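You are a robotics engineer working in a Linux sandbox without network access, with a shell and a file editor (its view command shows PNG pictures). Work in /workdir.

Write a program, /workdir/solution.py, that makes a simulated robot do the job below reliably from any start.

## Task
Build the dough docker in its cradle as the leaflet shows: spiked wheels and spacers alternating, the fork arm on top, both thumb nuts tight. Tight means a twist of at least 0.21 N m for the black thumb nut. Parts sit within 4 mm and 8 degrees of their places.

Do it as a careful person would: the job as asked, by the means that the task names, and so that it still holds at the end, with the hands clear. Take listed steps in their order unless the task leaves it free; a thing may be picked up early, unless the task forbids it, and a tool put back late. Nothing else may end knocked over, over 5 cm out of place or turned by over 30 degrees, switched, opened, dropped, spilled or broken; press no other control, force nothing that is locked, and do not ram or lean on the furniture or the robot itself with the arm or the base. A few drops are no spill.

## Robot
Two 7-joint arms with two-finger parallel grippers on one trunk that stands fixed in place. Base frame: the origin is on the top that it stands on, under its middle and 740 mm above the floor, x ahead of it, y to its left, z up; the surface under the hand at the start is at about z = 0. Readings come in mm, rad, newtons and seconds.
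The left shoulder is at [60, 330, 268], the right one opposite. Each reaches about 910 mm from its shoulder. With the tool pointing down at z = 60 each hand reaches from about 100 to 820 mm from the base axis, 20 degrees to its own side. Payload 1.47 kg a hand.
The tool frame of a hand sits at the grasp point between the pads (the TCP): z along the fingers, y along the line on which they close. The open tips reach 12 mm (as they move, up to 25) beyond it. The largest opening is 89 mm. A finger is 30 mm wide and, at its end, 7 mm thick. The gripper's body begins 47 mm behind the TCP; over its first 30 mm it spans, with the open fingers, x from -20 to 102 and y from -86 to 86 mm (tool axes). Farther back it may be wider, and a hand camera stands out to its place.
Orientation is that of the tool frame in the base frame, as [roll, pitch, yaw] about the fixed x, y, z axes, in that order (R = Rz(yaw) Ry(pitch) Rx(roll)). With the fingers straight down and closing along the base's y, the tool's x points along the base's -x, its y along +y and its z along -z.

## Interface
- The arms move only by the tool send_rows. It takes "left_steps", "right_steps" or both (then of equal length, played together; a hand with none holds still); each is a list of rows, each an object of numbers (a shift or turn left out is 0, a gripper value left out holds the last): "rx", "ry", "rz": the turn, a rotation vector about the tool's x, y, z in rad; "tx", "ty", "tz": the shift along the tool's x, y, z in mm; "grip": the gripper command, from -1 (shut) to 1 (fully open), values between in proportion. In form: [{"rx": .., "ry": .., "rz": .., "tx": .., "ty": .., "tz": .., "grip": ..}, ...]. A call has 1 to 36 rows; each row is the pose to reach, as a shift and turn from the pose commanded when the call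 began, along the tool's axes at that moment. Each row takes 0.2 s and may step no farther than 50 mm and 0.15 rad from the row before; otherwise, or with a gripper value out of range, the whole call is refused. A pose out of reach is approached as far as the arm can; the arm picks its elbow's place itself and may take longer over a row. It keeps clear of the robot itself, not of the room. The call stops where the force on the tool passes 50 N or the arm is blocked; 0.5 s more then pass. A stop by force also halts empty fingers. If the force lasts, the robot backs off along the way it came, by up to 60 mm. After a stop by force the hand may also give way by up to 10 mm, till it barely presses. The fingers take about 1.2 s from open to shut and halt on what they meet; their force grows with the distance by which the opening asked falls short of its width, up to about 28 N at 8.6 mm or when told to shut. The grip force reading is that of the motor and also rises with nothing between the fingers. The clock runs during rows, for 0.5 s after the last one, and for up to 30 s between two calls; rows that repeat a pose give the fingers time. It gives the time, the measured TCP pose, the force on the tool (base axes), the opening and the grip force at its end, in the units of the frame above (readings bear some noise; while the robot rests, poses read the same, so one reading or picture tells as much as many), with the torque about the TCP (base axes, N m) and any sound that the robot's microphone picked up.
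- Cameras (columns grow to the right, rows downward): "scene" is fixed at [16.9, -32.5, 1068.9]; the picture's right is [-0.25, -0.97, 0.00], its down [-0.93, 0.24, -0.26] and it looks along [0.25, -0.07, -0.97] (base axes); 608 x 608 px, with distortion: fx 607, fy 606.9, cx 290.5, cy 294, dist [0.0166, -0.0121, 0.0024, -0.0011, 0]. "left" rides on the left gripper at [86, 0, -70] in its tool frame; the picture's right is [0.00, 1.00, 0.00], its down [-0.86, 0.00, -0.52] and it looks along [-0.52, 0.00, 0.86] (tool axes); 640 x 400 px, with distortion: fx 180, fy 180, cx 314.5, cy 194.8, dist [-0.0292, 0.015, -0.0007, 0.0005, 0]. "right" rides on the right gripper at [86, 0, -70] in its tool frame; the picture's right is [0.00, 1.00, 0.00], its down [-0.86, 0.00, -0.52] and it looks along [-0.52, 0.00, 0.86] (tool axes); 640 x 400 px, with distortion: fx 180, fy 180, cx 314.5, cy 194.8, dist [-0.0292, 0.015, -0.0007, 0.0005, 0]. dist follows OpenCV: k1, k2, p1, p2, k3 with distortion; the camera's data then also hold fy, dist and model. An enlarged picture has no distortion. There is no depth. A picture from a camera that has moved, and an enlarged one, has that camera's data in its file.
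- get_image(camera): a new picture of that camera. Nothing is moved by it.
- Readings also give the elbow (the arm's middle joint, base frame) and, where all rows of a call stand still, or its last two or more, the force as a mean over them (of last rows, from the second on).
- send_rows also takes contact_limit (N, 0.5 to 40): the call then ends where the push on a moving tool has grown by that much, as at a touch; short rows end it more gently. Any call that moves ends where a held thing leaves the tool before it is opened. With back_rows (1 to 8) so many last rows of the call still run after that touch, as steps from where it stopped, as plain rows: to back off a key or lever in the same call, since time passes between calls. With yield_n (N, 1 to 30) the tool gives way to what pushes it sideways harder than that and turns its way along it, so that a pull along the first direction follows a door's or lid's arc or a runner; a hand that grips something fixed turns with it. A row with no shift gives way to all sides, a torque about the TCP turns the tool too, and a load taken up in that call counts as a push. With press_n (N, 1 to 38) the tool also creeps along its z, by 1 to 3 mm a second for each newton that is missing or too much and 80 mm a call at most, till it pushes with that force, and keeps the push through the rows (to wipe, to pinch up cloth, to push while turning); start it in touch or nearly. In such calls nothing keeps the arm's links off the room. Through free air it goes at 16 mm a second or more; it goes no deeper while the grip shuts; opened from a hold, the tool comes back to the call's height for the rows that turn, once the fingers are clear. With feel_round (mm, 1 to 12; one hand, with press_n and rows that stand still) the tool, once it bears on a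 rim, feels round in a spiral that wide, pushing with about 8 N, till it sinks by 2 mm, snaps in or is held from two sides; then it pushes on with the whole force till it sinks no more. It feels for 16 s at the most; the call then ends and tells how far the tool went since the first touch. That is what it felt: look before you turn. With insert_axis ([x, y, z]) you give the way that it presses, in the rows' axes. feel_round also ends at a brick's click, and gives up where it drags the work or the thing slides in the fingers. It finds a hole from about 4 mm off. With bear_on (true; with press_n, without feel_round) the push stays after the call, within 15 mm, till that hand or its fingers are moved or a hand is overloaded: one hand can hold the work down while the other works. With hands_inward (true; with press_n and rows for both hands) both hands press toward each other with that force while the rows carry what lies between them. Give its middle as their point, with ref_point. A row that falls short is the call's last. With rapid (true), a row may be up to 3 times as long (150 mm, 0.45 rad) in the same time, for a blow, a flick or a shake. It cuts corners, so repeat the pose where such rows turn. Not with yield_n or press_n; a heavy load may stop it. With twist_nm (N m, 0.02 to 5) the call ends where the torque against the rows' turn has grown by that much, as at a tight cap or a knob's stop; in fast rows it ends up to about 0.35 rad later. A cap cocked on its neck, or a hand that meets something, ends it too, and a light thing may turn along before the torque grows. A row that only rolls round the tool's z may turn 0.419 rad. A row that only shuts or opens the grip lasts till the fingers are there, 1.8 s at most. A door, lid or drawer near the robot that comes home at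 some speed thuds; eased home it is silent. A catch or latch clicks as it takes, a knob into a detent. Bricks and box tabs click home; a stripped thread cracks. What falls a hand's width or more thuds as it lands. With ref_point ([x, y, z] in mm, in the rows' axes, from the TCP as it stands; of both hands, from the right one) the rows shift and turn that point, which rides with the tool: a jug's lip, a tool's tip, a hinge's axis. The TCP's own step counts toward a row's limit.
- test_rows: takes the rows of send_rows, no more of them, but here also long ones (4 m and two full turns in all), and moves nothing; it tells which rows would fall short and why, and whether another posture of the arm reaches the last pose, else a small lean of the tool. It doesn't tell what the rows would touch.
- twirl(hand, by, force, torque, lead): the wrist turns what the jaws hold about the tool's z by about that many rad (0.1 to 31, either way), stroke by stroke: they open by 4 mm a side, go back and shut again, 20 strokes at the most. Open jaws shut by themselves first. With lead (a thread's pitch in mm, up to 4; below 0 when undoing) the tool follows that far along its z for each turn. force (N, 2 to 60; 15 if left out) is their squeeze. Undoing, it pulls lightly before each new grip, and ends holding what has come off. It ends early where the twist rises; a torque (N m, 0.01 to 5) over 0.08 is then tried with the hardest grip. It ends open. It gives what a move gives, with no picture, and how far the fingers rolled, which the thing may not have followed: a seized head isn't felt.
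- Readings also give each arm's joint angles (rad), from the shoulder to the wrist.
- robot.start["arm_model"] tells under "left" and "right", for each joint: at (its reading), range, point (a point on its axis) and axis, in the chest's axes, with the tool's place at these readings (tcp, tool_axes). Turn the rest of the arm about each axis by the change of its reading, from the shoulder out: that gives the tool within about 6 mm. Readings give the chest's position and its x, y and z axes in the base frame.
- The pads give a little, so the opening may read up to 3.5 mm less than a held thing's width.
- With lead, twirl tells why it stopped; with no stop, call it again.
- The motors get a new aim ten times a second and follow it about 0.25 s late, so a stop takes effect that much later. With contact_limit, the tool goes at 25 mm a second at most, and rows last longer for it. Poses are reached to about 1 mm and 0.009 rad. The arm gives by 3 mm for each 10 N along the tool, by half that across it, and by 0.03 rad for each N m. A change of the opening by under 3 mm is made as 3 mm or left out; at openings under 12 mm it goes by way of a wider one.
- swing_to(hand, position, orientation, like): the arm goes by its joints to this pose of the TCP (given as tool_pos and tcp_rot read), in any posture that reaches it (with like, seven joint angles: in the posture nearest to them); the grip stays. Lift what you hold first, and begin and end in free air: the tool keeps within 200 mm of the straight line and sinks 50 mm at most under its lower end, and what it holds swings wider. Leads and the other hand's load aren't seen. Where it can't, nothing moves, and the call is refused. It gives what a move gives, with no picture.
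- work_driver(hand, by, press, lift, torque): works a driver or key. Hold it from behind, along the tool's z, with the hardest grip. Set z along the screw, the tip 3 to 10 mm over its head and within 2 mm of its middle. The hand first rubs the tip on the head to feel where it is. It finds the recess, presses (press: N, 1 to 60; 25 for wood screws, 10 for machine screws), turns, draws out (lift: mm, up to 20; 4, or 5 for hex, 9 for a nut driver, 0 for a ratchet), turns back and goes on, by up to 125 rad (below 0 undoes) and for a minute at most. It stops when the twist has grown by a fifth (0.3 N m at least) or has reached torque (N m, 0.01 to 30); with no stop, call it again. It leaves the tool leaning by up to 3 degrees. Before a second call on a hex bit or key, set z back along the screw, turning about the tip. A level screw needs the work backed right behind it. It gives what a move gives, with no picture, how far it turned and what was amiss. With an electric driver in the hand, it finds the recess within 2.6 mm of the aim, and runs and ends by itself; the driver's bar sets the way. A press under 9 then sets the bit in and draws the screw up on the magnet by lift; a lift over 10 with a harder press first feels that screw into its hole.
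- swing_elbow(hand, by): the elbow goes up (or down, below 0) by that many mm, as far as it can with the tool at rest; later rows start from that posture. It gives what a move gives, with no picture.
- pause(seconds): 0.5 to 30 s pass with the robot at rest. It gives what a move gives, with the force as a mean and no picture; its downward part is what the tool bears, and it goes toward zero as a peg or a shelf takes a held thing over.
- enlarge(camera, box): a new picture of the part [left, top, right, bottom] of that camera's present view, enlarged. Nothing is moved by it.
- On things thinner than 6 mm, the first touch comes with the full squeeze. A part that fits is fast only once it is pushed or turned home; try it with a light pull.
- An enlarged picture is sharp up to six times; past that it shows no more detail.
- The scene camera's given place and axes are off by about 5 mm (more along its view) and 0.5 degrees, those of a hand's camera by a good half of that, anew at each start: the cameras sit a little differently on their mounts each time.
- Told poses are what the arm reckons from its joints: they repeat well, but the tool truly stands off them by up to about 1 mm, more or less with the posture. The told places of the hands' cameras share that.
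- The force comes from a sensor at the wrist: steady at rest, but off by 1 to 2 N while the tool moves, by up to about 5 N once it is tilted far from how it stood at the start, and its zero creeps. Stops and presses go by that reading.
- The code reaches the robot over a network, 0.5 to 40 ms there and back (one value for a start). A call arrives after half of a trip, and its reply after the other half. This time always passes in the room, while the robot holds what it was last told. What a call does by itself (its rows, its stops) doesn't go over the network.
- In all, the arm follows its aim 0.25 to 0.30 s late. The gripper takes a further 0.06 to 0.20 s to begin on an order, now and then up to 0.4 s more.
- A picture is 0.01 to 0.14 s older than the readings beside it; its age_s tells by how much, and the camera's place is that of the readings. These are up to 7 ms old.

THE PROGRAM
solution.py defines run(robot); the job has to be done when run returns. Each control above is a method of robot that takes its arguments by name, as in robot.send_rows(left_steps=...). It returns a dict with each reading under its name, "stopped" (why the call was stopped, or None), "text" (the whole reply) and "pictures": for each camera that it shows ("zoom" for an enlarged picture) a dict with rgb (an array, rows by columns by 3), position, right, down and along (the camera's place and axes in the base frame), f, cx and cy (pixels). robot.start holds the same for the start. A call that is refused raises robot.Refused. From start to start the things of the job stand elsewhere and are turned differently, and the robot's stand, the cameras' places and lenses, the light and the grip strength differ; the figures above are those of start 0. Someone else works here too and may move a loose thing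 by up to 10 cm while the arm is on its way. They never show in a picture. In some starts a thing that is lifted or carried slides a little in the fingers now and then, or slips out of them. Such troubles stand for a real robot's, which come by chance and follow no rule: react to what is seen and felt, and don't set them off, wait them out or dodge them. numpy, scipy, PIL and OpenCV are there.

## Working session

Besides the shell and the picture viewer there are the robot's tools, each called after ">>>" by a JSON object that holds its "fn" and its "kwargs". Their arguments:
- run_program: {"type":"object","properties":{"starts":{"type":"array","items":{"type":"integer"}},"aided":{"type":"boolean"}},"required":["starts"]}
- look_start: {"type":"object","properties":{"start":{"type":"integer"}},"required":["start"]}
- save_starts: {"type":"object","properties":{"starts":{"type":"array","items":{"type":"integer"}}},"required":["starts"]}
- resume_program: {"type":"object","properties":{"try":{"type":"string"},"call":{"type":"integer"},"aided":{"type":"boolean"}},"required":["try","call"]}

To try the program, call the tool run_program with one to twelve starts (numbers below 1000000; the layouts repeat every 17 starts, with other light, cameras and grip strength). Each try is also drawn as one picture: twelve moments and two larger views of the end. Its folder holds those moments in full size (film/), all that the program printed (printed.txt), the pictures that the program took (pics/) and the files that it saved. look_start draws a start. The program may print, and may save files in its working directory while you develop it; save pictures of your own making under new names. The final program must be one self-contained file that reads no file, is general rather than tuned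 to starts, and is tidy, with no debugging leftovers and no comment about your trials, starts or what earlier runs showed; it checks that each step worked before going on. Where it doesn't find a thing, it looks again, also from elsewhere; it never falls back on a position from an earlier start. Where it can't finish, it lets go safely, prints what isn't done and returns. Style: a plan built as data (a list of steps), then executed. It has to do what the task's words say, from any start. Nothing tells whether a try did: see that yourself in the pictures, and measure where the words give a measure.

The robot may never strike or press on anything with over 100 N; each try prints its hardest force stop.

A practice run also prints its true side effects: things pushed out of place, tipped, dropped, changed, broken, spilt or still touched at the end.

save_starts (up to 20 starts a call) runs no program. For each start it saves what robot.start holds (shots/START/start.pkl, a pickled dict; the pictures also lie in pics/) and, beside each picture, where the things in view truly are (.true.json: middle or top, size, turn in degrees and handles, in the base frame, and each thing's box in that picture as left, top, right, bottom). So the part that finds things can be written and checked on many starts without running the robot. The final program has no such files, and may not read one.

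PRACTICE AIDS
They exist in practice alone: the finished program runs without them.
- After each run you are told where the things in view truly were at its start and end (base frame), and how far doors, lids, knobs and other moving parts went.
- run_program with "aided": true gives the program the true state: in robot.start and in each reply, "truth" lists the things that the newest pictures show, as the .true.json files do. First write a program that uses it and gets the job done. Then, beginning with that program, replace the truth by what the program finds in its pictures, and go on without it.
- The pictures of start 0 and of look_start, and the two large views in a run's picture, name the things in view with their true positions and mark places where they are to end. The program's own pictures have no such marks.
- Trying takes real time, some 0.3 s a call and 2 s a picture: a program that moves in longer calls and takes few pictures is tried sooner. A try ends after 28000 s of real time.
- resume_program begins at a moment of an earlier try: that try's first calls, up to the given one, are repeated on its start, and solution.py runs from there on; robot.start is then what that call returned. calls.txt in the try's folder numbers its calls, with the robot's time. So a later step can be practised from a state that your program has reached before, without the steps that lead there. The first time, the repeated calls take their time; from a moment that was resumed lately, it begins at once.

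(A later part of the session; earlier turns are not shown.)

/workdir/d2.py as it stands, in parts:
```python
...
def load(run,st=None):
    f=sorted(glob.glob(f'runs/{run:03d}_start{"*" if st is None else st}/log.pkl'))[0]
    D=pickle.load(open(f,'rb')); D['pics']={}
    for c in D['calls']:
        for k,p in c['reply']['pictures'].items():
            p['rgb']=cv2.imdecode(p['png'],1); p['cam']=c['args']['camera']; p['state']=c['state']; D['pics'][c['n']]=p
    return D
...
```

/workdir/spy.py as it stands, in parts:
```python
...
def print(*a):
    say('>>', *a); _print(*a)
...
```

```bash
cd /workdir && sed -n 241,470p src/i_fitter.py
```

```text
    def lay_down(self, arm, taker):
        """Lays what the hand holds on a free spot; returns how it should now lie."""
        load = arm.load
        route = self.way_down(arm, load, taker)
        if route is None:
            raise Trouble(f"there is no free spot for the {load.shape.name}")
        say('LAY', (route.goal @ load.frame)[:3, 3], 'tilt %.0f' % math.degrees(tilt_of(route.goal @ load.frame)))
        self.pilot.travel(arm, route.joints, route.top, route.way_out)
        arm.glide(shifted(route.goal, route.rise * UP))
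        self.settle(arm, route.goal, short=15.0)
        arm.open_to(route.opening)
        return arm.tool @ load.frame

    def restage(self, arm, taker):
        """Lays what the hand holds down and looks how it came to lie."""
        shape, self.offered = arm.load.shape, None
        guess = self.lay_down(arm, taker)
        self.scout.note(shape, *self.scout.examine(shape, guess))
        self.scout.search_near(guess[:3, 3])

    def fetch(self, step):
        """Gets a part squarely into a hand that can fit it, first moving the part if it lies awkwardly."""
        shape = step.shape
        for _ in range(5):
            arms = sorted(self.bench.arms, key=lambda arm: arm.parked)
            takers = [(arm, grip) for grip in shape.grips for arm in arms
                      if self.way_in(arm, step, Thing(shape, inverse(grip.tool()), grip.width))]
            if not takers:
                raise Trouble(f"neither hand can reach the {shape.name}'s place")
            self.bench.the(shape)
            host = self.bench.the(step.host)
            parts = sorted(self.bench.all_of(shape), key=lambda part: level_distance(part.position, host.position))
            for part in parts:
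                part.frame = righted(part)
            for spare, part, (arm, grip) in itertools.product((ROOMY, TIGHT), parts, takers):
                route = self.way_to(arm, part, self.square_grasps(arm, part, grip), spare)
                if route:
                    self.pick(arm, part, route)
                    return arm
            self.move_aside(parts, takers[0][0])
        raise Trouble(f"the {shape.name} will not lie so that it can be taken")

    def move_aside(self, parts, taker):
        """Moves one of the parts to a free spot, taking it in whatever way it can be taken."""
        options = [(part, arm) for part in parts if part.shape is not FRAME for arm in sorted(
            self.bench.arms, key=lambda arm: level_distance(arm.kinematics.shoulder, part.position))]
        for spare, (part, arm) in itertools.product((TIGHT, SNUG), options):
            route = self.way_to(arm, part, self.leaning_grasps(arm, part, spare), spare)
            if route:
                self.pick(arm, part, route)
                return self.restage(arm, taker)
        for part, arm in options:
            way = self.way_to_drag(arm, part)
            if way:
                return self.drag(arm, part, *way)
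        self.failed.clear()
        self.bench.things = [thing for thing in self.bench.things if thing not in parts]
        raise Trouble(f"neither hand can get hold of the {parts[0].shape.name}")

    def sight(self, arm, host, views):
        """Measures anew where the host stands and how the part sits in the fingers."""
        load, tool = arm.load, arm.tool
        held = Thing(load.shape, tool @ load.frame)
        underside = held.hull[held.hull[:, 2] < held.hull[:, 2].min() + 12]
        guides = host.hull[np.linalg.norm((host.hull - underside.mean(0)) * (1, 1, 2), axis=1) < 95]
        view = self.scout.look(arm, host, np.vstack([underside, guides]), 6.0)
        self.scout.follow(host, views + [view.behind(held.solids)])
        score, frame = find_in_fingers(load, tool, (tip_reach(load.width) - 5) * UP, view)
        say('held', round(score, 2), (inverse(tool) @ frame)[:3, 3], 'by', (inverse(tool) @ frame - load.frame)[:3, 3], np.degrees(tool[:3, :3].T @ turn_of(frame @ inverse(held.frame))))
        if score < FAIR:
            raise Trouble(f"the {load.shape.name} cannot be made out in the fingers")
        load.frame = inverse(tool) @ frame

    def insert(self, arm, step):
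        """Lowers the part in the hand onto its guide and lets go."""
        host, load = self.bench.the(step.host), arm.load
        way = self.way_in(arm, step, load)
        if way is None:
            raise Trouble(f"the {step.shape.name} cannot be fitted the way it is held")
        seat, route, lookout, joints = way

        def tool_at(height, offset=(0, 0)):
            return step.at(host, seat, height) @ inverse(load.frame) @ pose((*offset, 0))

        self.pilot.travel(arm, joints, lookout)
        views = [self.scout.look(arm, host).behind(Thing(load.shape, arm.tool @ load.frame).solids)]
        self.scout.follow(host, views)
        arm.line(route.top)
        arm.way_out, self.offered, self.unscrewed = route.way_out, (arm, seat), step.thread
        if step.shape is FRAME:     # a small slip moves its foot a long way
            self.sight(arm, host, views)
        for offset in TAPS:
            arm.glide(tool_at(step.entry + 3))
            self.sight(arm, host, views)
            release = step.release(load)
            arm.glide(tool_at(step.entry - 4, offset))
            arm.line(tool_at(release if release > 3 else step.thread - 4, offset), 2.0, contact_limit=4.0)
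            height = (inverse(host.frame @ seat) @ arm.tool @ load.frame)[2, 3]
            say('height', round(height, 2), 'of', round(release, 1), step.thread, offset, 'at', (inverse(arm.tool) @ step.at(host, seat, height) - load.frame)[:2, 3] * -1)
            if step.thread and height < step.thread - 3:
                raise Trouble("the nut does not come to rest on the stud")
            if height < release + step.thread + 2.5:
                arm.open_to(route.opening)
                return
        raise Trouble(f"the {step.shape.name} does not go onto its place")

    def return_to(self, arm, step):
        """Brings the open hand back over a nut that sits on its stud."""
        host = self.bench.the(step.host)
        nut = Thing(step.shape, step.at(host, step.seat, self.unscrewed))
        route = self.way_to(arm, nut, self.square_grasps(arm, nut, step.shape.grips[0]), TIGHT)
        if route is None:
            raise NoWay(f"the {arm.name} hand cannot get back to the nut")
        self.pilot.travel(arm, route.joints, route.top)
        arm.open_to(route.opening)
        self.scout.follow(host, [self.scout.look(arm, host)])

    def tighten(self, arm, step):
        """Screws a nut down until the wrist feels the tightening torque. The hand is wound back first,
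        so that its strokes keep to the middle of the wrist's range and leave the elbow at rest."""
        host = self.bench.the(step.host)
        for _ in range(8):
            turn, back = heading_of(inverse(host.frame) @ arm.tool), arm.roll + STROKE / 2
            for share in (0.5, 1.0) if abs(back) > 1.5 else (1.0,):
                grasp = step.shape.grips[0].tool(turn + share * back)
                arm.glide(step.at(host, step.seat, self.unscrewed + 4) @ grasp)
            self.settle(arm, step.at(host, step.seat, self.unscrewed) @ grasp)
            stopped = arm.call("twirl", hand=arm.name, by=6 * STROKE, force=15, torque=TIGHTENING, lead=THREAD_PITCH)
            self.unscrewed = max(self.unscrewed - THREAD_PITCH * arm.readings["fingers rolled"] / (2 * math.pi), 0.0)
            if stopped and "torque" in stopped and self.unscrewed < step.thread / 3:
                return
            if stopped:
                raise Trouble(f"the nut stopped turning before it was down: {stopped}")
        raise Trouble("the nut turns without getting tight")

    def find_on_guide(self, step, seat, views):
        """The support and the pose of a part that should sit on its seat, but may be caught above it."""
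        shape, host = step.shape, self.bench.the(step.host)
        views = [view.behind(host.solids) for view in views]
        guesses = [host.frame @ seat @ upright(0, turn) for turn in ((0, -0.17, 0.17) if shape is WHEEL else (0,))]
        seated = best_fit(shape, guesses, views, SEATED, 2.0)
        caught = best_match(shape, guesses, np.arange(-3, step.entry, 1.5)[:, None] * host.frame[:3, 2], views, LYING)
        return caught if caught[0] > seated[0] + 0.08 else seated

    def check(self, arm, step, seat):
        """Sees that the part sits on its seat, and books it as built."""
        bench, shape, host = self.bench, step.shape, self.bench.the(step.host)
        self.pilot.rise(arm)
        for take_views in (lambda: [self.scout.look(arm, host, Thing(shape, host.frame @ seat).hull, 25.0)],
                           lambda: self.scout.views_of(host)):
            score, frame = self.find_on_guide(step, seat, take_views())
            error = inverse(host.frame @ seat) @ frame
            say('CHECK', step.words, round(score, 2), error[:3, 3], np.degrees(turn_of(error)))
            if score > HINT and math.hypot(*error[:2, 3]) < 3 and -5 < error[2, 3] < 3 and tilt_of(error) < 0.1:
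                if shape is FRAME:
                    bench.things.remove(host)
                    bench.things.append(Thing(FRAME, frame))
                    bench.built.append(Thing(CRADLE, inverse(frame) @ host.frame))
                else:
                    bench.built.append(Thing(shape, seat))
                return
        if score > SURE and shape in (FRAME, FORK):     # these can be taken off again
            bench.things.append(Thing(shape, frame))
        raise Trouble(f"the {shape.name} is not on its seat")

    def perform(self, step):
        """Fits a part, unless one has left the hand over the guide and lies nowhere else, and checks it."""
        holder = next((arm for arm in self.bench.arms if arm.load), None)
        if holder or not self.offered or self.bench.missing(step.shape) <= 0:
            self.offered = None
            self.insert(holder or self.fetch(step), step)
        elif step.thread:
            self.return_to(self.offered[0], step)
        arm, seat = self.offered
        if step.thread:
            self.tighten(arm, step)
        self.check(arm, step, seat)

    def take_stock(self):
        """Takes the hand up and finds what is missing; if nothing is, what the hand holds is laid down to be
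        taken afresh."""
        arm = min(self.bench.arms, key=lambda arm: arm.parked)
        self.pilot.rise(arm)
        if not self.scout.surveyed:
            self.scout.survey()
        elif any(self.bench.missing(shape) > 0 for shape in KINDS):
            self.scout.search_near(arm.tool[:3, 3])
        elif arm.load and arm.load.shape is not FRAME:
            self.restage(arm, arm)

    def accomplish(self, step):
        """Tries a step until it is done or the attempts are used up; tells whether it is done."""
        self.offered, self.failed = None, []
        for attempt in range(ATTEMPTS):
            try:
                if attempt or not self.scout.surveyed:
                    self.take_stock()
                self.perform(step)
                return True
            except Trouble as trouble:
                print(f"Trouble with the {step.words}: {trouble}.")
        return False

    def let_go(self, arm):
        """Lays what the hand holds on a free spot, or else lowers it until something bears it."""
        with contextlib.suppress(Trouble):
            self.lay_down(arm, arm)
        if arm.load:
            arm.line(shifted(arm.aim, -apply(arm.aim, arm.cloud)[:, 2].min() * UP), 5.0, contact_limit=4.0)
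            arm.open_to(arm.opening + JAW_PLAY[TIGHT])

    def withdraw(self):
        """Leaves the hands empty and clear of the work."""
        for arm in sorted(self.bench.arms, key=lambda arm: arm.parked) if self.scout.surveyed else ():
            try:
                if arm.load:
                    self.let_go(arm)
                self.pilot.park(arm)
            except Trouble as trouble:
                print(f"Trouble in withdrawing: {trouble}.")
```

```bash
cd /workdir && for d in runs/038_start*; do echo "== $d"; awk '/PICK .* frame/{p=1} p{print} /CHECK frame/{exit}' $d/trace.txt | grep -E "height|Trouble|CHECK" | cut -c1-130 | head -30; done
```

```text
== runs/038_start119
height 0.45 of 0.0 0.0 (-0.2, 0) at [0.71 0.41]
CHECK frame in the cradle 0.72 [-0.53 -0.12  0.07] [-0.32  0.14 -0.07]
== runs/038_start120
height 0.26 of 0.0 0.0 (-0.2, 0) at [ 0.35 -0.14]
CHECK frame in the cradle 0.78 [-0.61 -0.77  0.02] [-0.15  0.45 -0.07]
== runs/038_start122
height 0.38 of 0.0 0.0 (-0.2, 0) at [ 0.7  -0.69]
CHECK frame in the cradle 0.79 [-0.71  0.4   0.05] [0.1  0.24 0.34]
== runs/038_start123
height 8.53 of 0.0 0.0 (-0.2, 0) at [0.65 0.39]
height 5.31 of 0.0 0.0 (0.6, 0) at [ 1.11 -0.4 ]
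height 1.03 of 0.0 0.0 (-1.0, 0) at [-0.16  0.29]
CHECK frame in the cradle 0.76 [0.06 0.18 0.02] [ 0.02  0.06 -0.02]
== runs/038_start124
height 0.23 of 0.0 0.0 (-0.2, 0) at [0.04 0.03]
CHECK frame in the cradle 0.76 [-0.3   0.01 -0.01] [ 0.09  0.29 -0.03]
== runs/038_start125
height 8.55 of 0.0 0.0 (-0.2, 0) at [-0.22 -0.43]
height 3.64 of 0.0 0.0 (0.6, 0) at [ 0.42 -0.2 ]
height 0.0 of 0.0 0.0 (-1.0, 0) at [-0.02 -0.5 ]
CHECK frame in the cradle 0.76 [-0.27 -1.13  0.08] [-0.05  0.3   0.03]
== runs/038_start126
height 7.88 of 0.0 0.0 (-0.2, 0) at [-0.42  0.36]
height 0.64 of 0.0 0.0 (0.6, 0) at [-0.15  0.17]
CHECK frame in the cradle 0.71 [-0.52  0.31  0.05] [0.17 0.13 0.16]
== runs/038_start127
height 8.09 of 0.0 0.0 (-0.2, 0) at [0.04 1.06]
height 0.8 of 0.0 0.0 (0.6, 0) at [0.22 0.66]
CHECK frame in the cradle 0.77 [-0.39  0.68 -0.02] [-0.05  0.08 -0.06]
== runs/038_start131
height 4.57 of 0.0 0.0 (-0.2, 0) at [0.31 0.17]
height 9.62 of 0.0 0.0 (0.6, 0) at [ 0.1  -0.09]
height 10.31 of 0.0 0.0 (-1.0, 0) at [-1.06  0.11]
height 2.83 of 0.0 0.0 (-0.2, 0) at [-0.12  0.18]
height 10.32 of 0.0 0.0 (-0.2, 0.8) at [-0.01  1.54]
height 8.72 of 0.0 0.0 (-0.2, -0.8) at [ 0.39 -0.93]
height 5.66 of 0.0 0.0 (1.4, 0) at [1.19 0.05]
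height 10.69 of 0.0 0.0 (-1.8, 0) at [-1.28  0.67]
height 8.96 of 0.0 0.0 (0.6, 0.9) at [1.7  1.04]
height 11.67 of 0.0 0.0 (-1.0, -0.9) at [-1.35 -0.83]
height 8.5 of 0.0 0.0 (0.6, -0.9) at [ 1.26 -0.3 ]
height 3.95 of 0.0 0.0 (-1.0, 0.9) at [-0.43  0.84]
height 7.82 of 0.0 0.0 (2.2, 0) at [2.74 0.44]
height 11.39 of 0.0 0.0 (-2.6, 0) at [-2.73  0.31]
height 10.67 of 0.0 0.0 (0, 1.7) at [0.13 1.61]
height 10.28 of 0.0 0.0 (0, -1.7) at [ 0.46 -1.75]
>> Trouble with the frame in the cradle: the frame does not go onto its place.
height 9.58 of 0.0 0.0 (-0.2, 0) at [-0.63  0.52]
height 1.96 of 0.0 0.0 (0.6, 0) at [ 0.53 -0.21]
CHECK frame in the cradle 0.79 [ 0.3  -0.39  0.09] [-0.28 -0.2  -0.04]
== runs/038_start132
height -0.72 of 0.0 0.0 (-0.2, 0) at [0.15 0.1 ]
CHECK frame in the cradle 0.7 [-0.25 -0.48 -0.01] [ 0.14  0.51 -0.27]
== runs/038_start134
height 1.04 of 0.0 0.0 (-0.2, 0) at [-0.46 -0.19]
CHECK frame in the cradle 0.78 [-0.22 -0.65  0.07] [-0.25  0.15 -0.08]
== runs/038_start135
height 0.36 of 0.0 0.0 (-0.2, 0) at [0.26 0.07]
CHECK frame in the cradle 0.8 [-0.07  0.32  0.1 ] [0.11 0.17 0.14]
```

```bash
cd /workdir && cat spy.py; cat d2.py | head -60; ls runs/038_start131
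```

```text
# ======== development recorder
import pickle as _pickle, time as _time, traceback as _tb, os as _os
np.set_printoptions(precision=2, suppress=True, linewidth=200)
_LOG = []
_OUT = []
_T = {}
def say(*a):
    _OUT.append(' '.join(str(x) for x in a))
class Spy:
    def __init__(s, robot):
        s._r = robot; s.start = robot.start; s.Refused = robot.Refused; s.n = 0; s.state = dict(robot.start)
        if 'left' not in robot.start['pictures']:
            s.start = dict(robot.start); s.start['pictures'] = {c: robot.get_image(camera=c)['pictures'][c] for c in ('left', 'right', 'scene')}; s.n = 3
    def __getattr__(s, name):
        def call(**kw):
            t0 = _time.time()
            try: r = getattr(s._r, name)(**kw)
            except s.Refused as e:
                say('REFUSED', name, e); raise
            s.n += 1; _T[name] = _T.get(name, 0) + _time.time() - t0
            s.state.update(r)
            rec = {k: v for k, v in r.items() if k != 'pictures'}
            rec['pictures'] = {c: {k: v for k, v in p.items() if k != 'rgb'} for c, p in r.get('pictures', {}).items()}
            for c, p in r.get('pictures', {}).items(): rec['pictures'][c]['png'] = cv2.imencode('.png', p['rgb'])[1]
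            _LOG.append(dict(n=s.n, call=name, args=kw, reply=rec, state={k: v for k, v in s.state.items() if k not in ('pictures', 'text', 'truth', 'arm_model')}))
            h = kw.get('hand') or ('left' if 'left_steps' in kw else 'right')
            if 't' in r:
                opts = {k: v for k, v in kw.items() if not k.endswith('steps') and k not in ('hand', 'like', 'position', 'orientation')}
                extra = [l for l in r['text'].split('\n') if not l.startswith(('t:', 'left_', 'right_', 'chest', 'left joints allow', 'right joints allow'))]
                say('#%d %.0fs %s %s' % (s.n, r['t'], name[:5], h[0]), opts or '', r[h + '_tool_pos'], 'F', r[h + '_wrist_force'], 'M', r[h + '_moment'], 'w', r[h + '_grip_width'], r[h + '_grasp_force'], *extra)
            else: say('#%d %s' % (s.n, name), kw.get('camera', ''), r['text'][:200] if name == 'test_rows' else '')
            return r
        return call
_real_run = run
_print = print
def print(*a):
    say('>>', *a); _print(*a)
def run(robot):
    spy = Spy(robot); t0 = _time.time()
    try: _real_run(spy)
    except Exception:
        say(_tb.format_exc()); _print(_tb.format_exc()[-700:])
    finally:
        say('TIME', round(_time.time() - t0), {k: round(v) for k, v in _T.items()}, 'cpu', round(_time.process_time()), 'MB', __import__('resource').getrusage(0).ru_maxrss // 1000, _time.ctime(t0))
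        start = dict(spy.start)
        _pickle.dump(dict(start=start, calls=_LOG), open('log.pkl', 'wb'))
        open('trace.txt', 'w').write('\n'.join(_OUT) + '\n')
import pickle,glob,json,re,math,numpy as np,cv2
from PIL import Image
from dev import tile, truth, start
import core
from core import *
np.set_printoptions(precision=2,suppress=True,linewidth=200)
def load(run,st=None):
    f=sorted(glob.glob(f'runs/{run:03d}_start{"*" if st is None else st}/log.pkl'))[0]
    D=pickle.load(open(f,'rb')); D['pics']={}
    for c in D['calls']:
        for k,p in c['reply']['pictures'].items():
            p['rgb']=cv2.imdecode(p['png'],1); p['cam']=c['args']['camera']; p['state']=c['state']; D['pics'][c['n']]=p
    return D
def view_old(D,n,mend=np.eye(4)):
    p=D['pics'][n]; c=p['cam']
    if c=='scene': return View(p)
    s=D['start']; T=pose(s[c+'_tool_pos'],Rotation.from_euler('xyz',s[c+'_tcp_rot']).as_rotvec())
    mount=inverse(T)@camera_frame(s['pictures'][c])
    return View(p,mend,camera_frame(p)@inverse(mount),p['state'][c+'_grip_width'])
def ortho(v,c,z,hx,hy,res,yaw=0,grid=None):
    xs=np.arange(-hx,hx,res); ys=np.arange(hy,-hy,-res); U,V=np.meshgrid(xs,ys)
    X=np.stack([c[0]+U*np.cos(yaw)-V*np.sin(yaw),c[1]+U*np.sin(yaw)+V*np.cos(yaw),0*U+z],-1)
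    uv=v.project(X).astype(np.float32)
    im=np.clip(cv2.remap(v.rgb,uv[...,0],uv[...,1],cv2.INTER_CUBIC),0,255).astype(np.uint8)
    if grid:
        for g in np.arange(-2000,2000,grid):
            u=int(round((g+hx)/res)); w=int(round((hy-g)/res))
            if 0<=u<im.shape[1]: im[::4,u]=(255,0,0); cv2.putText(im,'%g'%g,(u+2,12),0,.4,(255,255,0))
            if 0<=w<im.shape[0]: im[w,::4]=(255,0,0); cv2.putText(im,'%g'%g,(2,w-2),0,.4,(255,255,0))
    return im
def F(i): return np.array([t for t in truth(i%17) if t['name']=='docker frame'][0]['centre'])
def label(im,s):
    im=np.ascontiguousarray(im); cv2.putText(im,str(s),(4,im.shape[0]-6),0,.5,(0,255,0),1); return im
calls.txt
film
film.png
log.pkl
pics
printed.txt
solution.py
trace.txt
```

```bash
cd /workdir && awk '/PICK .* frame/{p=1} p{print} /CHECK frame/{exit}' runs/038_start131/trace.txt | cut -c1-230 | sed -n 1,110p
```

```text
PICK right frame [ 421.04 -463.46   18.  ] heading -90 tilt 17 [-15.41   0.    88.69] 27.0
#153 350s swing l  [224.9, 469.4, 389.1] F [0.2, 0.2, -0.2] M [-0.02, 0.04, -0.01] w 88.7 0.1
#154 354s swing r  [420.9, -475.0, 257.7] F [-0.2, 0.8, 0.1] M [-0.11, -0.05, -0.01] w 88.7 0.0
#155 356s send_ r  [420.9, -475.0, 257.7] F [-0.3, 0.7, 0.3] M [-0.09, -0.06, -0.02] w 46.8 0.0
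#156 enlarge right 
follow frame 0.77 [ 420.94 -463.78   17.96] by [-0.1  -0.32 -0.04] [-0.23  0.    0.1 ]
#157 361s send_ r {'contact_limit': 7.0} [420.9, -475.0, 152.5] F [-0.1, 0.7, 0.4] M [-0.1, -0.03, -0.02] w 46.8 0.0
#158 enlarge right 
follow frame 0.65 [ 420.89 -464.27   17.76] by [-0.04 -0.49 -0.2 ] [-0.02 -0.13 -0.04]
#159 362s send_ r {'contact_limit': 7.0} [420.9, -475.5, 132.2] F [-0.4, 0.8, 0.5] M [-0.12, -0.07, -0.01] w 46.8 0.1
#160 365s send_ r {'contact_limit': 5.0} [421.3, -475.6, 107.1] F [-0.1, 0.6, 0.5] M [-0.09, -0.02, -0.01] w 46.8 0.1
#161 366s send_ r  [421.4, -475.7, 107.3] F [0.4, 0.4, 0.8] M [-0.09, -0.04, -0.02] w 26.8 27.6
#162 368s send_ r {'contact_limit': 7.0} [421.0, -475.5, 132.0] F [-0.1, 0.4, -3.9] M [-0.11, -0.02, -0.02] w 26.8 28.2
#163 369s send_ r  [421.3, -475.4, 256.7] F [-0.3, 0.6, -4.0] M [-0.12, -0.06, -0.01] w 26.8 28.0
#164 374s swing r  [216.5, -222.6, 256.3] F [-0.5, 0.5, -3.7] M [-0.06, -0.01, -0.03] w 26.8 28.0
#165 enlarge right 
follow cradle 0.9 [ 357.37 -185.96   21.4 ] by [-0.75 -1.22 -0.04] [ 0.02 -0.13  0.07]
#166 376s send_ r  [291.5, -182.1, 256.4] F [-0.4, 0.3, -3.9] M [-0.04, 0.01, -0.02] w 26.8 27.9
#167 enlarge right 
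follow cradle 0.88 [ 357.33 -186.52   21.68] by [-0.04 -0.56  0.28] [ 0.27 -0.09 -0.07]
held 0.69 [-16.36   1.21  87.52] by [-1.09  1.54 -1.44] [-0.42  0.94 -0.17]
#168 386s send_ r {'contact_limit': 7.0} [293.4, -182.8, 133.8] F [-0.4, 0.6, -3.7] M [-0.07, -0.01, -0.03] w 26.8 28.0
#169 enlarge right 
follow cradle 0.85 [ 357.5  -186.76   21.5 ] by [ 0.17 -0.24 -0.18] [ 0.09  0.21 -0.14]
held 0.72 [-16.03   1.18  86.69] by [ 0.33 -0.03 -0.83] [-0.4  -2.07 -0.19]
#170 388s send_ r {'contact_limit': 7.0} [290.2, -182.7, 124.4] F [-0.5, 0.8, -3.9] M [-0.11, 0.0, -0.03] w 26.8 27.6
#171 390s send_ r {'contact_limit': 4.0} [290.6, -183.2, 113.3] F [0.9, 1.3, -2.6] M [-0.05, -0.02, -0.06] w 26.8 28.6 stopped in row 8 (right hand): the force on the tool changed by as much as was asked; the commanded pose now li
height 4.57 of 0.0 0.0 (-0.2, 0) at [0.31 0.17]
#172 391s send_ r {'contact_limit': 7.0} [290.0, -182.9, 132.1] F [-0.1, 0.6, -3.7] M [-0.08, 0.05, -0.03] w 26.8 28.8
#173 enlarge right 
follow cradle 0.84 [ 357.57 -186.72   21.44] by [ 0.07  0.04 -0.06] [0.06 0.18 0.03]
held 0.75 [-17.17   1.37  87.69] by [-1.14  0.19  0.99] [ 0.29  1.64 -0.12]
#174 396s send_ r {'contact_limit': 7.0} [293.5, -182.8, 126.3] F [-0.4, 0.6, -3.8] M [-0.06, 0.0, -0.03] w 26.8 28.0
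#175 398s send_ r {'contact_limit': 4.0} [293.7, -182.5, 119.7] F [-0.2, 0.5, -3.8] M [-0.06, 0.03, -0.03] w 26.8 27.7 stopped in row 5 (right hand): the force on the tool changed by as much as was asked; the commanded pose now li
height 9.62 of 0.0 0.0 (0.6, 0) at [ 0.1  -0.09]
#176 399s send_ r {'contact_limit': 7.0} [293.4, -183.0, 133.1] F [-0.3, 0.6, -3.8] M [-0.08, 0.01, -0.03] w 26.8 28.0
#177 enlarge right 
follow cradle 0.82 [ 357.51 -186.93   21.23] by [-0.06 -0.2  -0.21] [ 0.04 -0.12 -0.05]
held 0.76 [-17.09   1.55  87.18] by [ 0.08  0.18 -0.51] [-0.11 -0.05 -0.02]
#178 400s send_ r {'contact_limit': 7.0} [292.2, -182.4, 125.2] F [-0.7, 0.2, -3.7] M [-0.03, -0.03, -0.01] w 26.8 27.7
#179 401s send_ r {'contact_limit': 4.0} [292.7, -182.6, 119.8] F [-0.4, 0.4, -3.5] M [-0.07, 0.0, -0.02] w 26.8 27.9 stopped in row 5 (right hand): the force on the tool changed by as much as was asked; the commanded pose now lie
height 10.31 of 0.0 0.0 (-1.0, 0) at [-1.06  0.11]
#180 402s send_ r {'contact_limit': 7.0} [293.3, -182.8, 132.6] F [-0.4, 0.6, -3.9] M [-0.07, 0.0, -0.04] w 26.8 28.1
#181 enlarge right 
follow cradle 0.85 [ 357.54 -186.67   21.21] by [ 0.03  0.26 -0.03] [-0.09  0.09 -0.01]
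held 0.75 [-16.76   1.23  86.87] by [ 0.33 -0.32 -0.3 ] [ 0.06 -0.04  0.04]
#182 404s send_ r {'contact_limit': 7.0} [292.0, -182.9, 125.0] F [-0.5, 0.7, -3.5] M [-0.09, 0.0, -0.03] w 26.8 28.4
#183 406s send_ r {'contact_limit': 4.0} [293.3, -182.8, 111.8] F [-0.5, 0.8, -2.7] M [-0.11, 0.03, -0.03] w 26.8 27.8 stopped in row 9 (right hand): the force on the tool changed by as much as was asked; the commanded pose now li
height 2.83 of 0.0 0.0 (-0.2, 0) at [-0.12  0.18]
#184 407s send_ r {'contact_limit': 7.0} [293.1, -182.8, 132.0] F [-0.5, 0.4, -3.7] M [-0.05, 0.0, -0.02] w 26.8 27.9
#185 enlarge right 
follow cradle 0.82 [ 357.61 -186.84   21.22] by [ 0.07 -0.16  0.01] [0.09 0.12 0.02]
held 0.76 [-16.89   1.22  87.09] by [-0.13 -0.01  0.22] [-0.11 -0.12  0.02]
#186 408s send_ r {'contact_limit': 7.0} [292.3, -183.7, 124.6] F [-0.4, 0.5, -3.9] M [-0.05, 0.0, -0.02] w 26.8 27.3
#187 410s send_ r {'contact_limit': 4.0} [293.1, -183.7, 119.4] F [-0.7, 0.2, -2.3] M [-0.09, 0.02, -0.04] w 26.8 27.8 stopped in row 6 (right hand): the force on the tool changed by as much as was asked; the commanded pose now li
height 10.32 of 0.0 0.0 (-0.2, 0.8) at [-0.01  1.54]
#188 411s send_ r {'contact_limit': 7.0} [292.3, -182.6, 132.5] F [-0.6, 0.4, -3.9] M [-0.05, -0.03, -0.01] w 26.8 27.5
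#189 enlarge right 
follow cradle 0.83 [ 357.67 -186.74   21.2 ] by [ 0.06  0.09 -0.01] [0.07 0.09 0.04]
held 0.76 [-16.07   1.3   89.58] by [0.82 0.08 2.49] [ 0.02  0.75 -0.03]
#190 416s send_ r {'contact_limit': 7.0} [292.1, -181.7, 126.9] F [-0.2, 0.7, -3.9] M [-0.08, 0.03, -0.02] w 26.8 28.1
#191 417s send_ r {'contact_limit': 4.0} [292.7, -181.7, 119.9] F [-0.5, 0.4, -3.0] M [0.0, -0.12, 0.02] w 26.8 27.7 stopped in row 6 (right hand): the force on the tool changed by as much as was asked; the commanded pose now lies
height 8.72 of 0.0 0.0 (-0.2, -0.8) at [ 0.39 -0.93]
#192 418s send_ r {'contact_limit': 7.0} [292.4, -182.2, 134.2] F [-0.1, 0.7, -3.9] M [-0.08, 0.05, -0.05] w 26.8 28.2
#193 enlarge right 
follow cradle 0.84 [ 357.59 -186.73   21.2 ] by [-0.08  0.01 -0.  ] [-0.07 -0.08 -0.03]
held 0.73 [-16.14   1.18  87.86] by [-0.07 -0.13 -1.72] [-0.02 -1.   -0.05]
#194 420s send_ r {'contact_limit': 7.0} [293.0, -182.8, 126.2] F [-0.7, 0.4, -3.9] M [-0.04, -0.02, -0.02] w 26.8 28.0
#195 422s send_ r {'contact_limit': 4.0} [292.4, -182.7, 115.1] F [-0.3, 0.5, -4.0] M [-0.07, 0.03, -0.02] w 26.8 27.6 stopped in row 8 (right hand): the force on the tool changed by as much as was asked; the commanded pose now li
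height 5.66 of 0.0 0.0 (1.4, 0) at [1.19 0.05]
#196 423s send_ r {'contact_limit': 7.0} [291.6, -182.7, 133.4] F [-0.1, 0.6, -3.9] M [-0.07, 0.05, -0.03] w 26.8 27.5
#197 enlarge right 
follow cradle 0.84 [ 357.61 -186.69   21.2 ] by [0.02 0.04 0.  ] [ 0.02  0.05 -0.  ]
held 0.77 [-15.24   1.25  86.96] by [ 0.9   0.07 -0.9 ] [0.05 1.16 0.04]
#198 424s send_ r {'contact_limit': 7.0} [291.0, -182.7, 124.6] F [-0.6, 0.6, -3.7] M [-0.08, -0.02, -0.03] w 26.8 27.4
#199 426s send_ r {'contact_limit': 4.0} [291.4, -182.7, 119.2] F [0.1, 0.3, -3.8] M [-0.06, 0.0, -0.04] w 26.8 27.7 stopped in row 5 (right hand): the force on the tool changed by as much as was asked; the commanded pose now lies
height 10.69 of 0.0 0.0 (-1.8, 0) at [-1.28  0.67]
#200 427s send_ r {'contact_limit': 7.0} [292.7, -182.8, 132.0] F [-0.2, 0.6, -4.1] M [-0.07, 0.03, -0.02] w 26.8 28.1
#201 enlarge right 
follow cradle 0.86 [ 357.67 -186.51   21.31] by [0.07 0.18 0.11] [-0.12  0.1   0.  ]
held 0.77 [-14.8    1.13  86.81] by [ 0.43 -0.11 -0.15] [ 0.16  0.36 -0.1 ]
#202 428s send_ r {'contact_limit': 7.0} [293.8, -183.1, 124.7] F [-0.2, 0.7, -3.9] M [-0.1, 0.03, -0.02] w 26.8 28.7
#203 430s send_ r {'contact_limit': 4.0} [293.7, -183.5, 117.2] F [-0.6, 0.3, -3.5] M [-0.03, -0.01, -0.02] w 26.8 27.6 stopped in row 6 (right hand): the force on the tool changed by as much as was asked; the commanded pose now l
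height 8.96 of 0.0 0.0 (0.6, 0.9) at [1.7  1.04]
#204 431s send_ r {'contact_limit': 7.0} [292.6, -183.1, 131.3] F [-0.1, 0.6, -4.2] M [-0.07, 0.05, -0.02] w 26.8 28.0
#205 enlarge right 
follow cradle 0.83 [ 357.59 -186.79   21.16] by [-0.08 -0.28 -0.16] [ 0.11 -0.15 -0.02]
held 0.77 [-14.12   0.83  86.44] by [ 0.69 -0.3  -0.37] [0.15 0.18 0.12]
#206 432s send_ r {'contact_limit': 7.0} [291.1, -181.5, 123.1] F [-0.1, 0.2, -4.3] M [-0.02, 0.02, -0.01] w 26.8 27.9
#207 433s send_ r {'contact_limit': 4.0} [291.5, -181.7, 119.5] F [-0.7, 0.4, -1.8] M [-0.07, 0.01, -0.04] w 26.8 28.0 stopped in row 5 (right hand): the force on the tool changed by as much as was asked; the commanded pose now li
height 11.67 of 0.0 0.0 (-1.0, -0.9) at [-1.35 -0.83]
#208 434s send_ r {'contact_limit': 7.0} [292.3, -182.7, 131.0] F [-0.4, 0.4, -3.8] M [-0.04, 0.0, -0.02] w 26.8 28.0
#209 enlarge right 
follow cradle 0.86 [ 357.65 -186.54   21.22] by [0.06 0.25 0.07] [-0.07  0.11  0.03]
held 0.76 [-14.14   0.67  87.18] by [-0.02 -0.16  0.74] [ 0.05  0.43 -0.05]
#210 435s send_ r {'contact_limit': 7.0} [293.5, -181.7, 124.7] F [-0.3, 0.9, -4.0] M [-0.11, 0.02, -0.03] w 26.8 27.5
#211 437s send_ r {'contact_limit': 4.0} [293.8, -182.2, 117.0] F [-0.4, 0.8, -3.7] M [-0.12, -0.03, -0.04] w 26.8 27.7 stopped in row 6 (right hand): the force on the tool changed by as much as was asked; the commanded pose now l
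height 8.5 of 0.0 0.0 (0.6, -0.9) at [ 1.26 -0.3 ]
#212 438s send_ r {'contact_limit': 7.0} [292.8, -182.6, 132.4] F [0.0, 0.6, -4.0] M [-0.08, 0.04, -0.04] w 26.8 28.0
#213 enlarge right 
follow cradle 0.83 [ 357.63 -186.75   21.42] by [-0.02 -0.21  0.19] [-0.05  0.01 -0.06]
held 0.77 [-13.51   0.79  86.87] by [ 0.63  0.11 -0.31] [ 0.02  0.35 -0.02]
#214 439s send_ r {'contact_limit': 7.0} [291.5, -183.3, 125.0] F [-0.3, 0.1, -4.2] M [-0.01, -0.01, 0.0] w 26.8 27.8
#215 442s send_ r {'contact_limit': 4.0} [292.8, -183.2, 112.3] F [0.7, 0.8, -3.0] M [-0.06, -0.02, -0.01] w 26.8 28.2 stopped in row 9 (right hand): the force on the tool changed by as much as was asked; the commanded pose now li
height 3.95 of 0.0 0.0 (-1.0, 0.9) at [-0.43  0.84]
#216 443s send_ r {'contact_limit': 7.0} [292.4, -182.8, 131.7] F [-0.7, 0.3, -3.7] M [-0.04, -0.02, -0.01] w 26.8 27.9
#217 enlarge right 
follow cradle 0.8 [ 357.5  -187.06   21.39] by [-0.13 -0.31 -0.03] [ 0.17 -0.29  0.02]
held 0.78 [-13.93   0.85  87.52] by [-0.42  0.07  0.64] [-0.08 -0.25  0.01]
#218 450s send_ r {'contact_limit': 7.0} [295.6, -182.9, 126.1] F [-0.4, 0.1, -3.9] M [0.0, -0.01, -0.01] w 26.8 27.7
```

```bash
cd /workdir && cat t44.py cap2.py t46.py; python3 t44.py 38:131:165,167,169,173,177,185
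```

```text
from dims import *
import sys
ims=[]
for a in sys.argv[1:]:
    run,st,ns=a.split(':'); D=load(int(run),int(st))
    for n in map(int,ns.split(',')):
        im=(255*(D['pics'][n]['rgb']/255.)**.7).astype(np.uint8); s=min(390/im.shape[1],300/im.shape[0])
        ims.append(label(cv2.resize(im,None,fx=s,fy=s,interpolation=cv2.INTER_AREA),f'{st}:{n}'))
tile(ims,'t44.png',4)
# replays a logged try up to a call and dumps every sight()
import sys,pickle,cv2,numpy as np,types
run,st,last=map(int,sys.argv[1:4]); d=f'runs/{run:03d}_start{st}'
exec(open('cap.py').read().split("run,st,after")[0]+open('cap.py').read().split("_start{st}'\n")[1].split('f=M.Scout.find')[0])
sg=M.Fitter.sight
def sight(s,arm,host,views):
    before=dict(load=arm.load.frame.copy(),host=host.frame.copy()); looks=[]; lk=s.scout.look
    s.scout.look=lambda *a,**k:(looks.append(lk(*a,**k)),looks[-1])[1]
    try: sg(s,arm,host,views)
    finally: del s.scout.look
    W=lambda v:dict(n=v.n,frame=v.frame.copy(),screens=S(v.screens))
    out.append(dict(before=before,load=arm.load.frame.copy(),host=host.frame.copy(),tool=arm.tool,shape=arm.load.shape.name,views=[W(v) for v in views+looks]))
M.Fitter.sight=sight
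D['calls']=D['calls'][:last]
try: M.run(rob)
except Done: pass
pickle.dump(out,open(d+'/sights.pkl','wb')); print(st,rob.i,len(out))
from dims import *
import sys
run,st=int(sys.argv[1]),int(sys.argv[2]); D=load(run,st); S=pickle.load(open(f'runs/{run:03d}_start{st}/sights.pkl','rb'))
def W(v):
    w=View(D['pics'][v['n']],screens=[Solid(*s) for s in v['screens']]); w.frame=v['frame']; w.n=v['n']; return w
if __name__=='__main__':
    ims=[]
    for i in map(int,sys.argv[3:]):
        s=S[i]; v=W(s['views'][-1]); P=s['tool']@s['load']; H=s['host']
        print(v.n,v.rgb.shape,v.focal,'rel',(inverse(H@SEAT)@P)[:3,3],np.degrees(turn_of(inverse(H)@P)),'eye',apply(inverse(H),v.eye))
        im=(255*(v.rgb/255.)**.7).astype(np.uint8); sc=min(900/im.shape[0],900/im.shape[1]); im=cv2.resize(im,None,fx=sc,fy=sc,interpolation=cv2.INTER_CUBIC)
        for sh,Q,col,vv in ((FRAME,P,(255,0,0),v),(CRADLE,H,(0,255,0),v.behind(Thing(FRAME,P).solids))):
            X,A,seen=vv.outline(sh,Q)
            for p in (v.project(X[seen])+.5)*sc-.5: cv2.circle(im,tuple((p*16).astype(int).tolist()),22,col,-1,cv2.LINE_AA,4)
        ims.append(label(im,v.n))
    tile(ims,'t44.png',2)
```

View /workdir/t44.png

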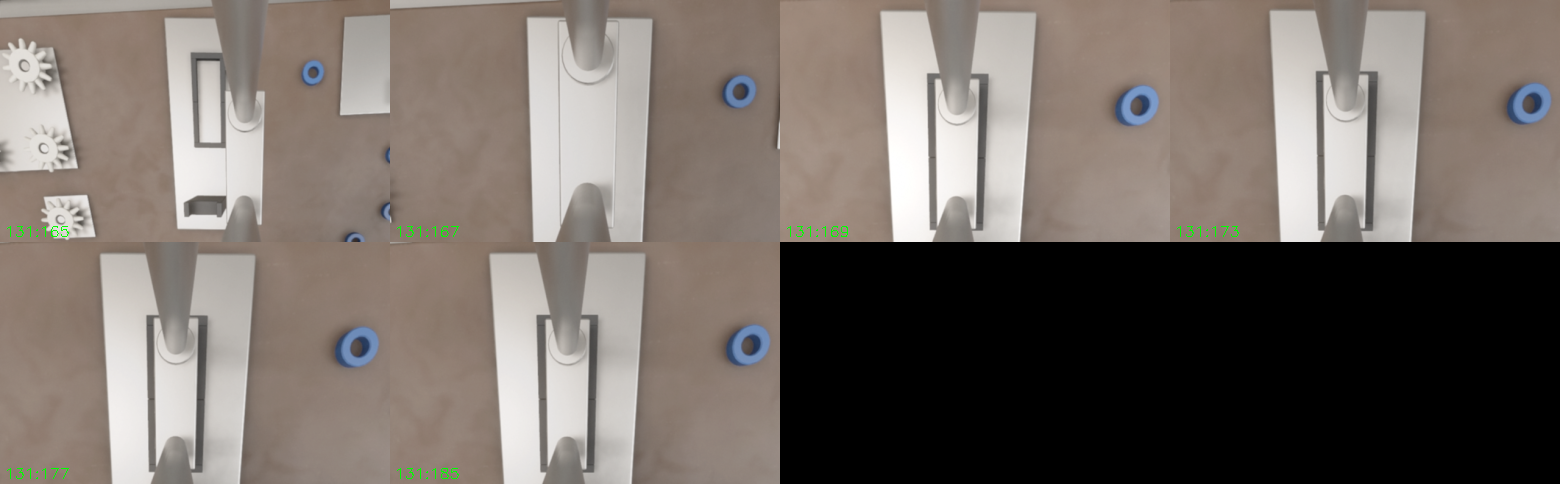

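```bash
cd /workdir && export OMP_NUM_THREADS=1 && time python3 cap2.py 38 131 236 && python3 t46.py 38 131 1 4
```

```text
131 236 17
169 (397, 640, 3) [438.3 438.3] rel [ 0.38  0.31 24.65] [ 0.34 -2.14  0.14] eye [  2.23   1.58 199.15]
181 (397, 640, 3) [441. 441.] rel [ 0.22  0.25 23.61] [-0.09 -0.17 -0.24] eye [  2.72   2.66 198.84]
real	2m9.117s
user	2m8.086s
sys	0m0.996s
```

View /workdir/t44.png

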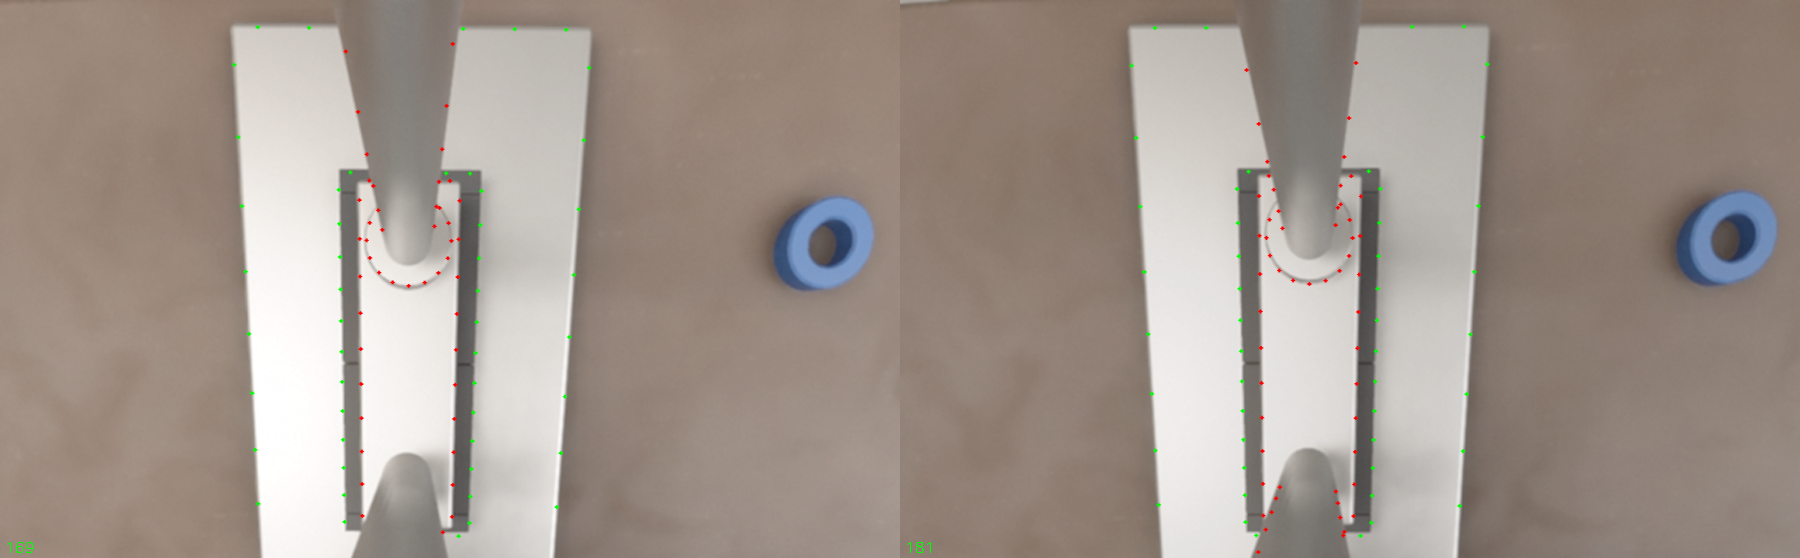

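```bash
cd /workdir && ls shots/0 shots/0/pics 2>/dev/null | head; f=$(ls shots/12/*scene*.true.json shots/12/pics/*scene*.true.json 2>/dev/null | head -1); python3 - <<EOF
import json
d=json.load(open("$f"))
L=d if isinstance(d,list) else d.get('things',d)
for t in L:
    if 'frame' in t['name'] or 'cradle' in t['name']: print(t)
EOF
cat e8.py; echo ------; cat e11.py; echo -----; cat e9.py; echo ----; cat drop.py; cat build.py
```

```text
shots/0:
pics
start.pkl

shots/0/pics:
000_left.json
000_left.png
000_left.true.json
000_right.json
000_right.png
{'name': 'docker cradle', 'centre': [324.0, -185.0, 56.0], 'size': [250.0, 100.0, 83.0], 'yaw': 177.0, 'tilt': 0, 'foot_top_z': [14.0, 97.0], 'box': [291, 205, 432, 346]}
{'name': 'docker frame', 'centre': [420.0, -465.0, 95.0], 'size': [200.0, 27.0, 155.0], 'yaw': -90.0, 'tilt': 0, 'foot_top_z': [18.0, 173.0], 'box': [404, 97, 510, 188]}
def run(robot):
    readings = dict(robot.start)
    bench = Bench(robot.start, [Arm(robot, readings, name) for name in ("right", "left")])
    pilot = Pilot(bench); scout = Scout(robot, bench, pilot); fitter = Fitter(bench, pilot, scout)
    bench.board = upright((303.94, -170.93, 14)); pilot.choose_parking(); scout.surveyed = True
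    for arm, (p, r) in zip(bench.arms, (((2.41, -0.43, -0.2), (0.14, -0.09, 0)), ((-0.47, -0.53, 1.63), (-0.21, 0.15, 0.1)))):
        arm.mend = inverse(arm.mount) @ pose((0, 0, 0.55)) @ arm.mount @ pose(p, np.radians(r))
    cradle = upright((300.6, -226.5, 22.5), math.radians(36.5))
    bench.things.append(Thing(FRAME, cradle @ SEAT)); bench.built.append(Thing(CRADLE, inverse(SEAT)))
    plan = make_plan()
    for step in plan[1:12]: bench.built.append(Thing(step.shape, step.seat))
    bench.add(Thing(WHEEL, upright((404.95, 195.3, 31)))); bench.add(Thing(FORK, upright((360.5, -460.5, 29), math.pi / 2)))
    bench.add(Thing(NUT, upright((214.7, 106.6, 23)))); bench.add(Thing(NUT, upright((170.7, 240.8, 23))))
    bench.holders += [s.at(upright((419.5, -465.75, 18), -math.pi / 2)) for s in FRAME.holder]
    scout.note(SPACER, *scout.examine(SPACER, pose(EXP)))
    global ATTEMPTS; ATTEMPTS = 2
    fitter.accomplish(plan[12])
    fitter.withdraw()
EXP = (137, -402, 12)
------

def run(robot):
    readings = dict(robot.start)
    bench = Bench(robot.start, [Arm(robot, readings, name) for name in ("right", "left")])
    r, l = bench.arms
    cradle = Thing(CRADLE, upright((343.4, -322.2, 22.5), math.radians(77.3)))
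    r.look(cradle.hull)
    r.look(apply(cradle.frame, grid((-60, 60), (-30, 30), (0, 30))))
    px = View(robot.start['pictures']['scene']).project(apply(cradle.frame, grid((-70, 170), (-40, 40), (0, 100))))
    robot.enlarge(camera='scene', box=[int(v) for v in (*px.min(0), *px.max(0))])
    robot.pause(seconds=1)
    for k in range(4):
        r.line(shifted(r.aim, -1.2 * UP), 1.0)
        robot.pause(seconds=1)
    r.look(apply(cradle.frame, grid((-60, 60), (-30, 30), (0, 30))))
    robot.enlarge(camera='scene', box=[int(v) for v in (*px.min(0), *px.max(0))])
-----

# ======== dev fixture: lets go of the load in mid-carry
_DROP = dict(left=0, rng=None)
_travel, _insert, _accomplish = Pilot.travel, Fitter.insert, Fitter.accomplish
def _dropping_travel(self, arm, joints, target, way_out=UP):
    if not (arm.load and _DROP.pop('now', 0)):
        return _travel(self, arm, joints, target, way_out)
    rng = _DROP['rng']; u = float(np.clip(rng.uniform(-0.15, 1.15), 0, 1)); self.park(self.other(arm))
    with contextlib.suppress(NoWay):
        if u > 0.02: self.swing(arm, arm.joints + u * (joints - arm.joints))
    way = arm.kinematics.forward(arm.joints + 0.02 * (joints - arm.joints))[0][:3, 3] - arm.tool[:3, 3]
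    way = unit(way * (1, 1, 0) + 1e-6) if u < 1 else compass(heading_of(arm.tool) + math.pi)
    speed = rng.uniform(3, 28)
    if not arm.can_reach(shifted(arm.aim, way * speed * 4)): speed = 0
    step = (way * speed) @ arm.aim[:3, :3]; shape = arm.load.shape; arm.load = None
    say('DROP', shape.name, 'u %.2f speed %.0f' % (u, speed * 5), arm.tool[:3, 3])
    arm.send([dict(tx=step[0] * k, ty=step[1] * k, tz=step[2] * k, **({'grip': 1.0} if k > 1 else {})) for k in (1, 2, 3, 4)], None)
    arm.send([{'grip': -1.0}], None)
    raise Trouble(f"the {shape.name} slipped out of the fingers (dev)")
def _dropping_insert(self, arm, step):
    if _DROP['left'] > 0:
        _DROP['left'] -= 1; _DROP['now'] = 1
    try: return _insert(self, arm, step)
    finally: _DROP.pop('now', 0)
def _dropping_accomplish(self, step):
    if _DROP['rng'] is None:
        _DROP['rng'] = np.random.default_rng(int(self.bench.arms[0].lens['rgb'].astype(np.int64).sum()) + SEED)
    _DROP['left'] = DROPS.get(step.shape.name, 0)
    return _accomplish(self, step)
Pilot.travel, Fitter.insert, Fitter.accomplish = _dropping_travel, _dropping_insert, _dropping_accomplish
SEED = 0; DROPS = {'frame': 1}; ATTEMPTS = 4
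_plan = make_plan
def make_plan(): return _plan()[:1]
----

# ======== dev fixture: lets go of the load in mid-carry
_DROP = dict(left=0, rng=None)
_travel, _insert, _accomplish = Pilot.travel, Fitter.insert, Fitter.accomplish
def _dropping_travel(self, arm, joints, target, way_out=UP):
    if not (arm.load and _DROP.pop('now', 0)):
        return _travel(self, arm, joints, target, way_out)
    rng = _DROP['rng']; u = float(np.clip(rng.uniform(-0.15, 1.15), 0, 1)); self.park(self.other(arm))
    with contextlib.suppress(NoWay):
        if u > 0.02: self.swing(arm, arm.joints + u * (joints - arm.joints))
    way = arm.kinematics.forward(arm.joints + 0.02 * (joints - arm.joints))[0][:3, 3] - arm.tool[:3, 3]
    way = unit(way * (1, 1, 0) + 1e-6) if u < 1 else compass(heading_of(arm.tool) + math.pi)
    speed = rng.uniform(3, 28)
    if not arm.can_reach(shifted(arm.aim, way * speed * 4)): speed = 0
    step = (way * speed) @ arm.aim[:3, :3]; shape = arm.load.shape; arm.load = None
    say('DROP', shape.name, 'u %.2f speed %.0f' % (u, speed * 5), arm.tool[:3, 3])
    arm.send([dict(tx=step[0] * k, ty=step[1] * k, tz=step[2] * k, **({'grip': 1.0} if k > 1 else {})) for k in (1, 2, 3, 4)], None)
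    arm.send([{'grip': -1.0}], None)
    raise Trouble(f"the {shape.name} slipped out of the fingers (dev)")
def _dropping_insert(self, arm, step):
    if _DROP['left'] > 0:
        _DROP['left'] -= 1; _DROP['now'] = 1
    try: return _insert(self, arm, step)
    finally: _DROP.pop('now', 0)
def _dropping_accomplish(self, step):
    if _DROP['rng'] is None:
        _DROP['rng'] = np.random.default_rng(int(self.bench.arms[0].lens['rgb'].astype(np.int64).sum()) + SEED)
    _DROP['left'] = DROPS.get(step.shape.name, 0)
    return _accomplish(self, step)
Pilot.travel, Fitter.insert, Fitter.accomplish = _dropping_travel, _dropping_insert, _dropping_accomplish
import sys,glob,re
src=''.join(open(f).read() for f in sorted(glob.glob('src/*.py')))
open('core.py','w').write(src+'\ndef say(*a):\n    if VERBOSE: print(*a)\nVERBOSE=True\n')
args=sys.argv[1:]
if args==['final']:
    src=''.join(l for l in src.splitlines(True) if not re.match(r'\s*say\(',l))
else:
    src+=''.join('\n'+open(a).read() for a in args)+open('spy.py').read()
open('solution.py','w').write(src.rstrip()+'\n')
```

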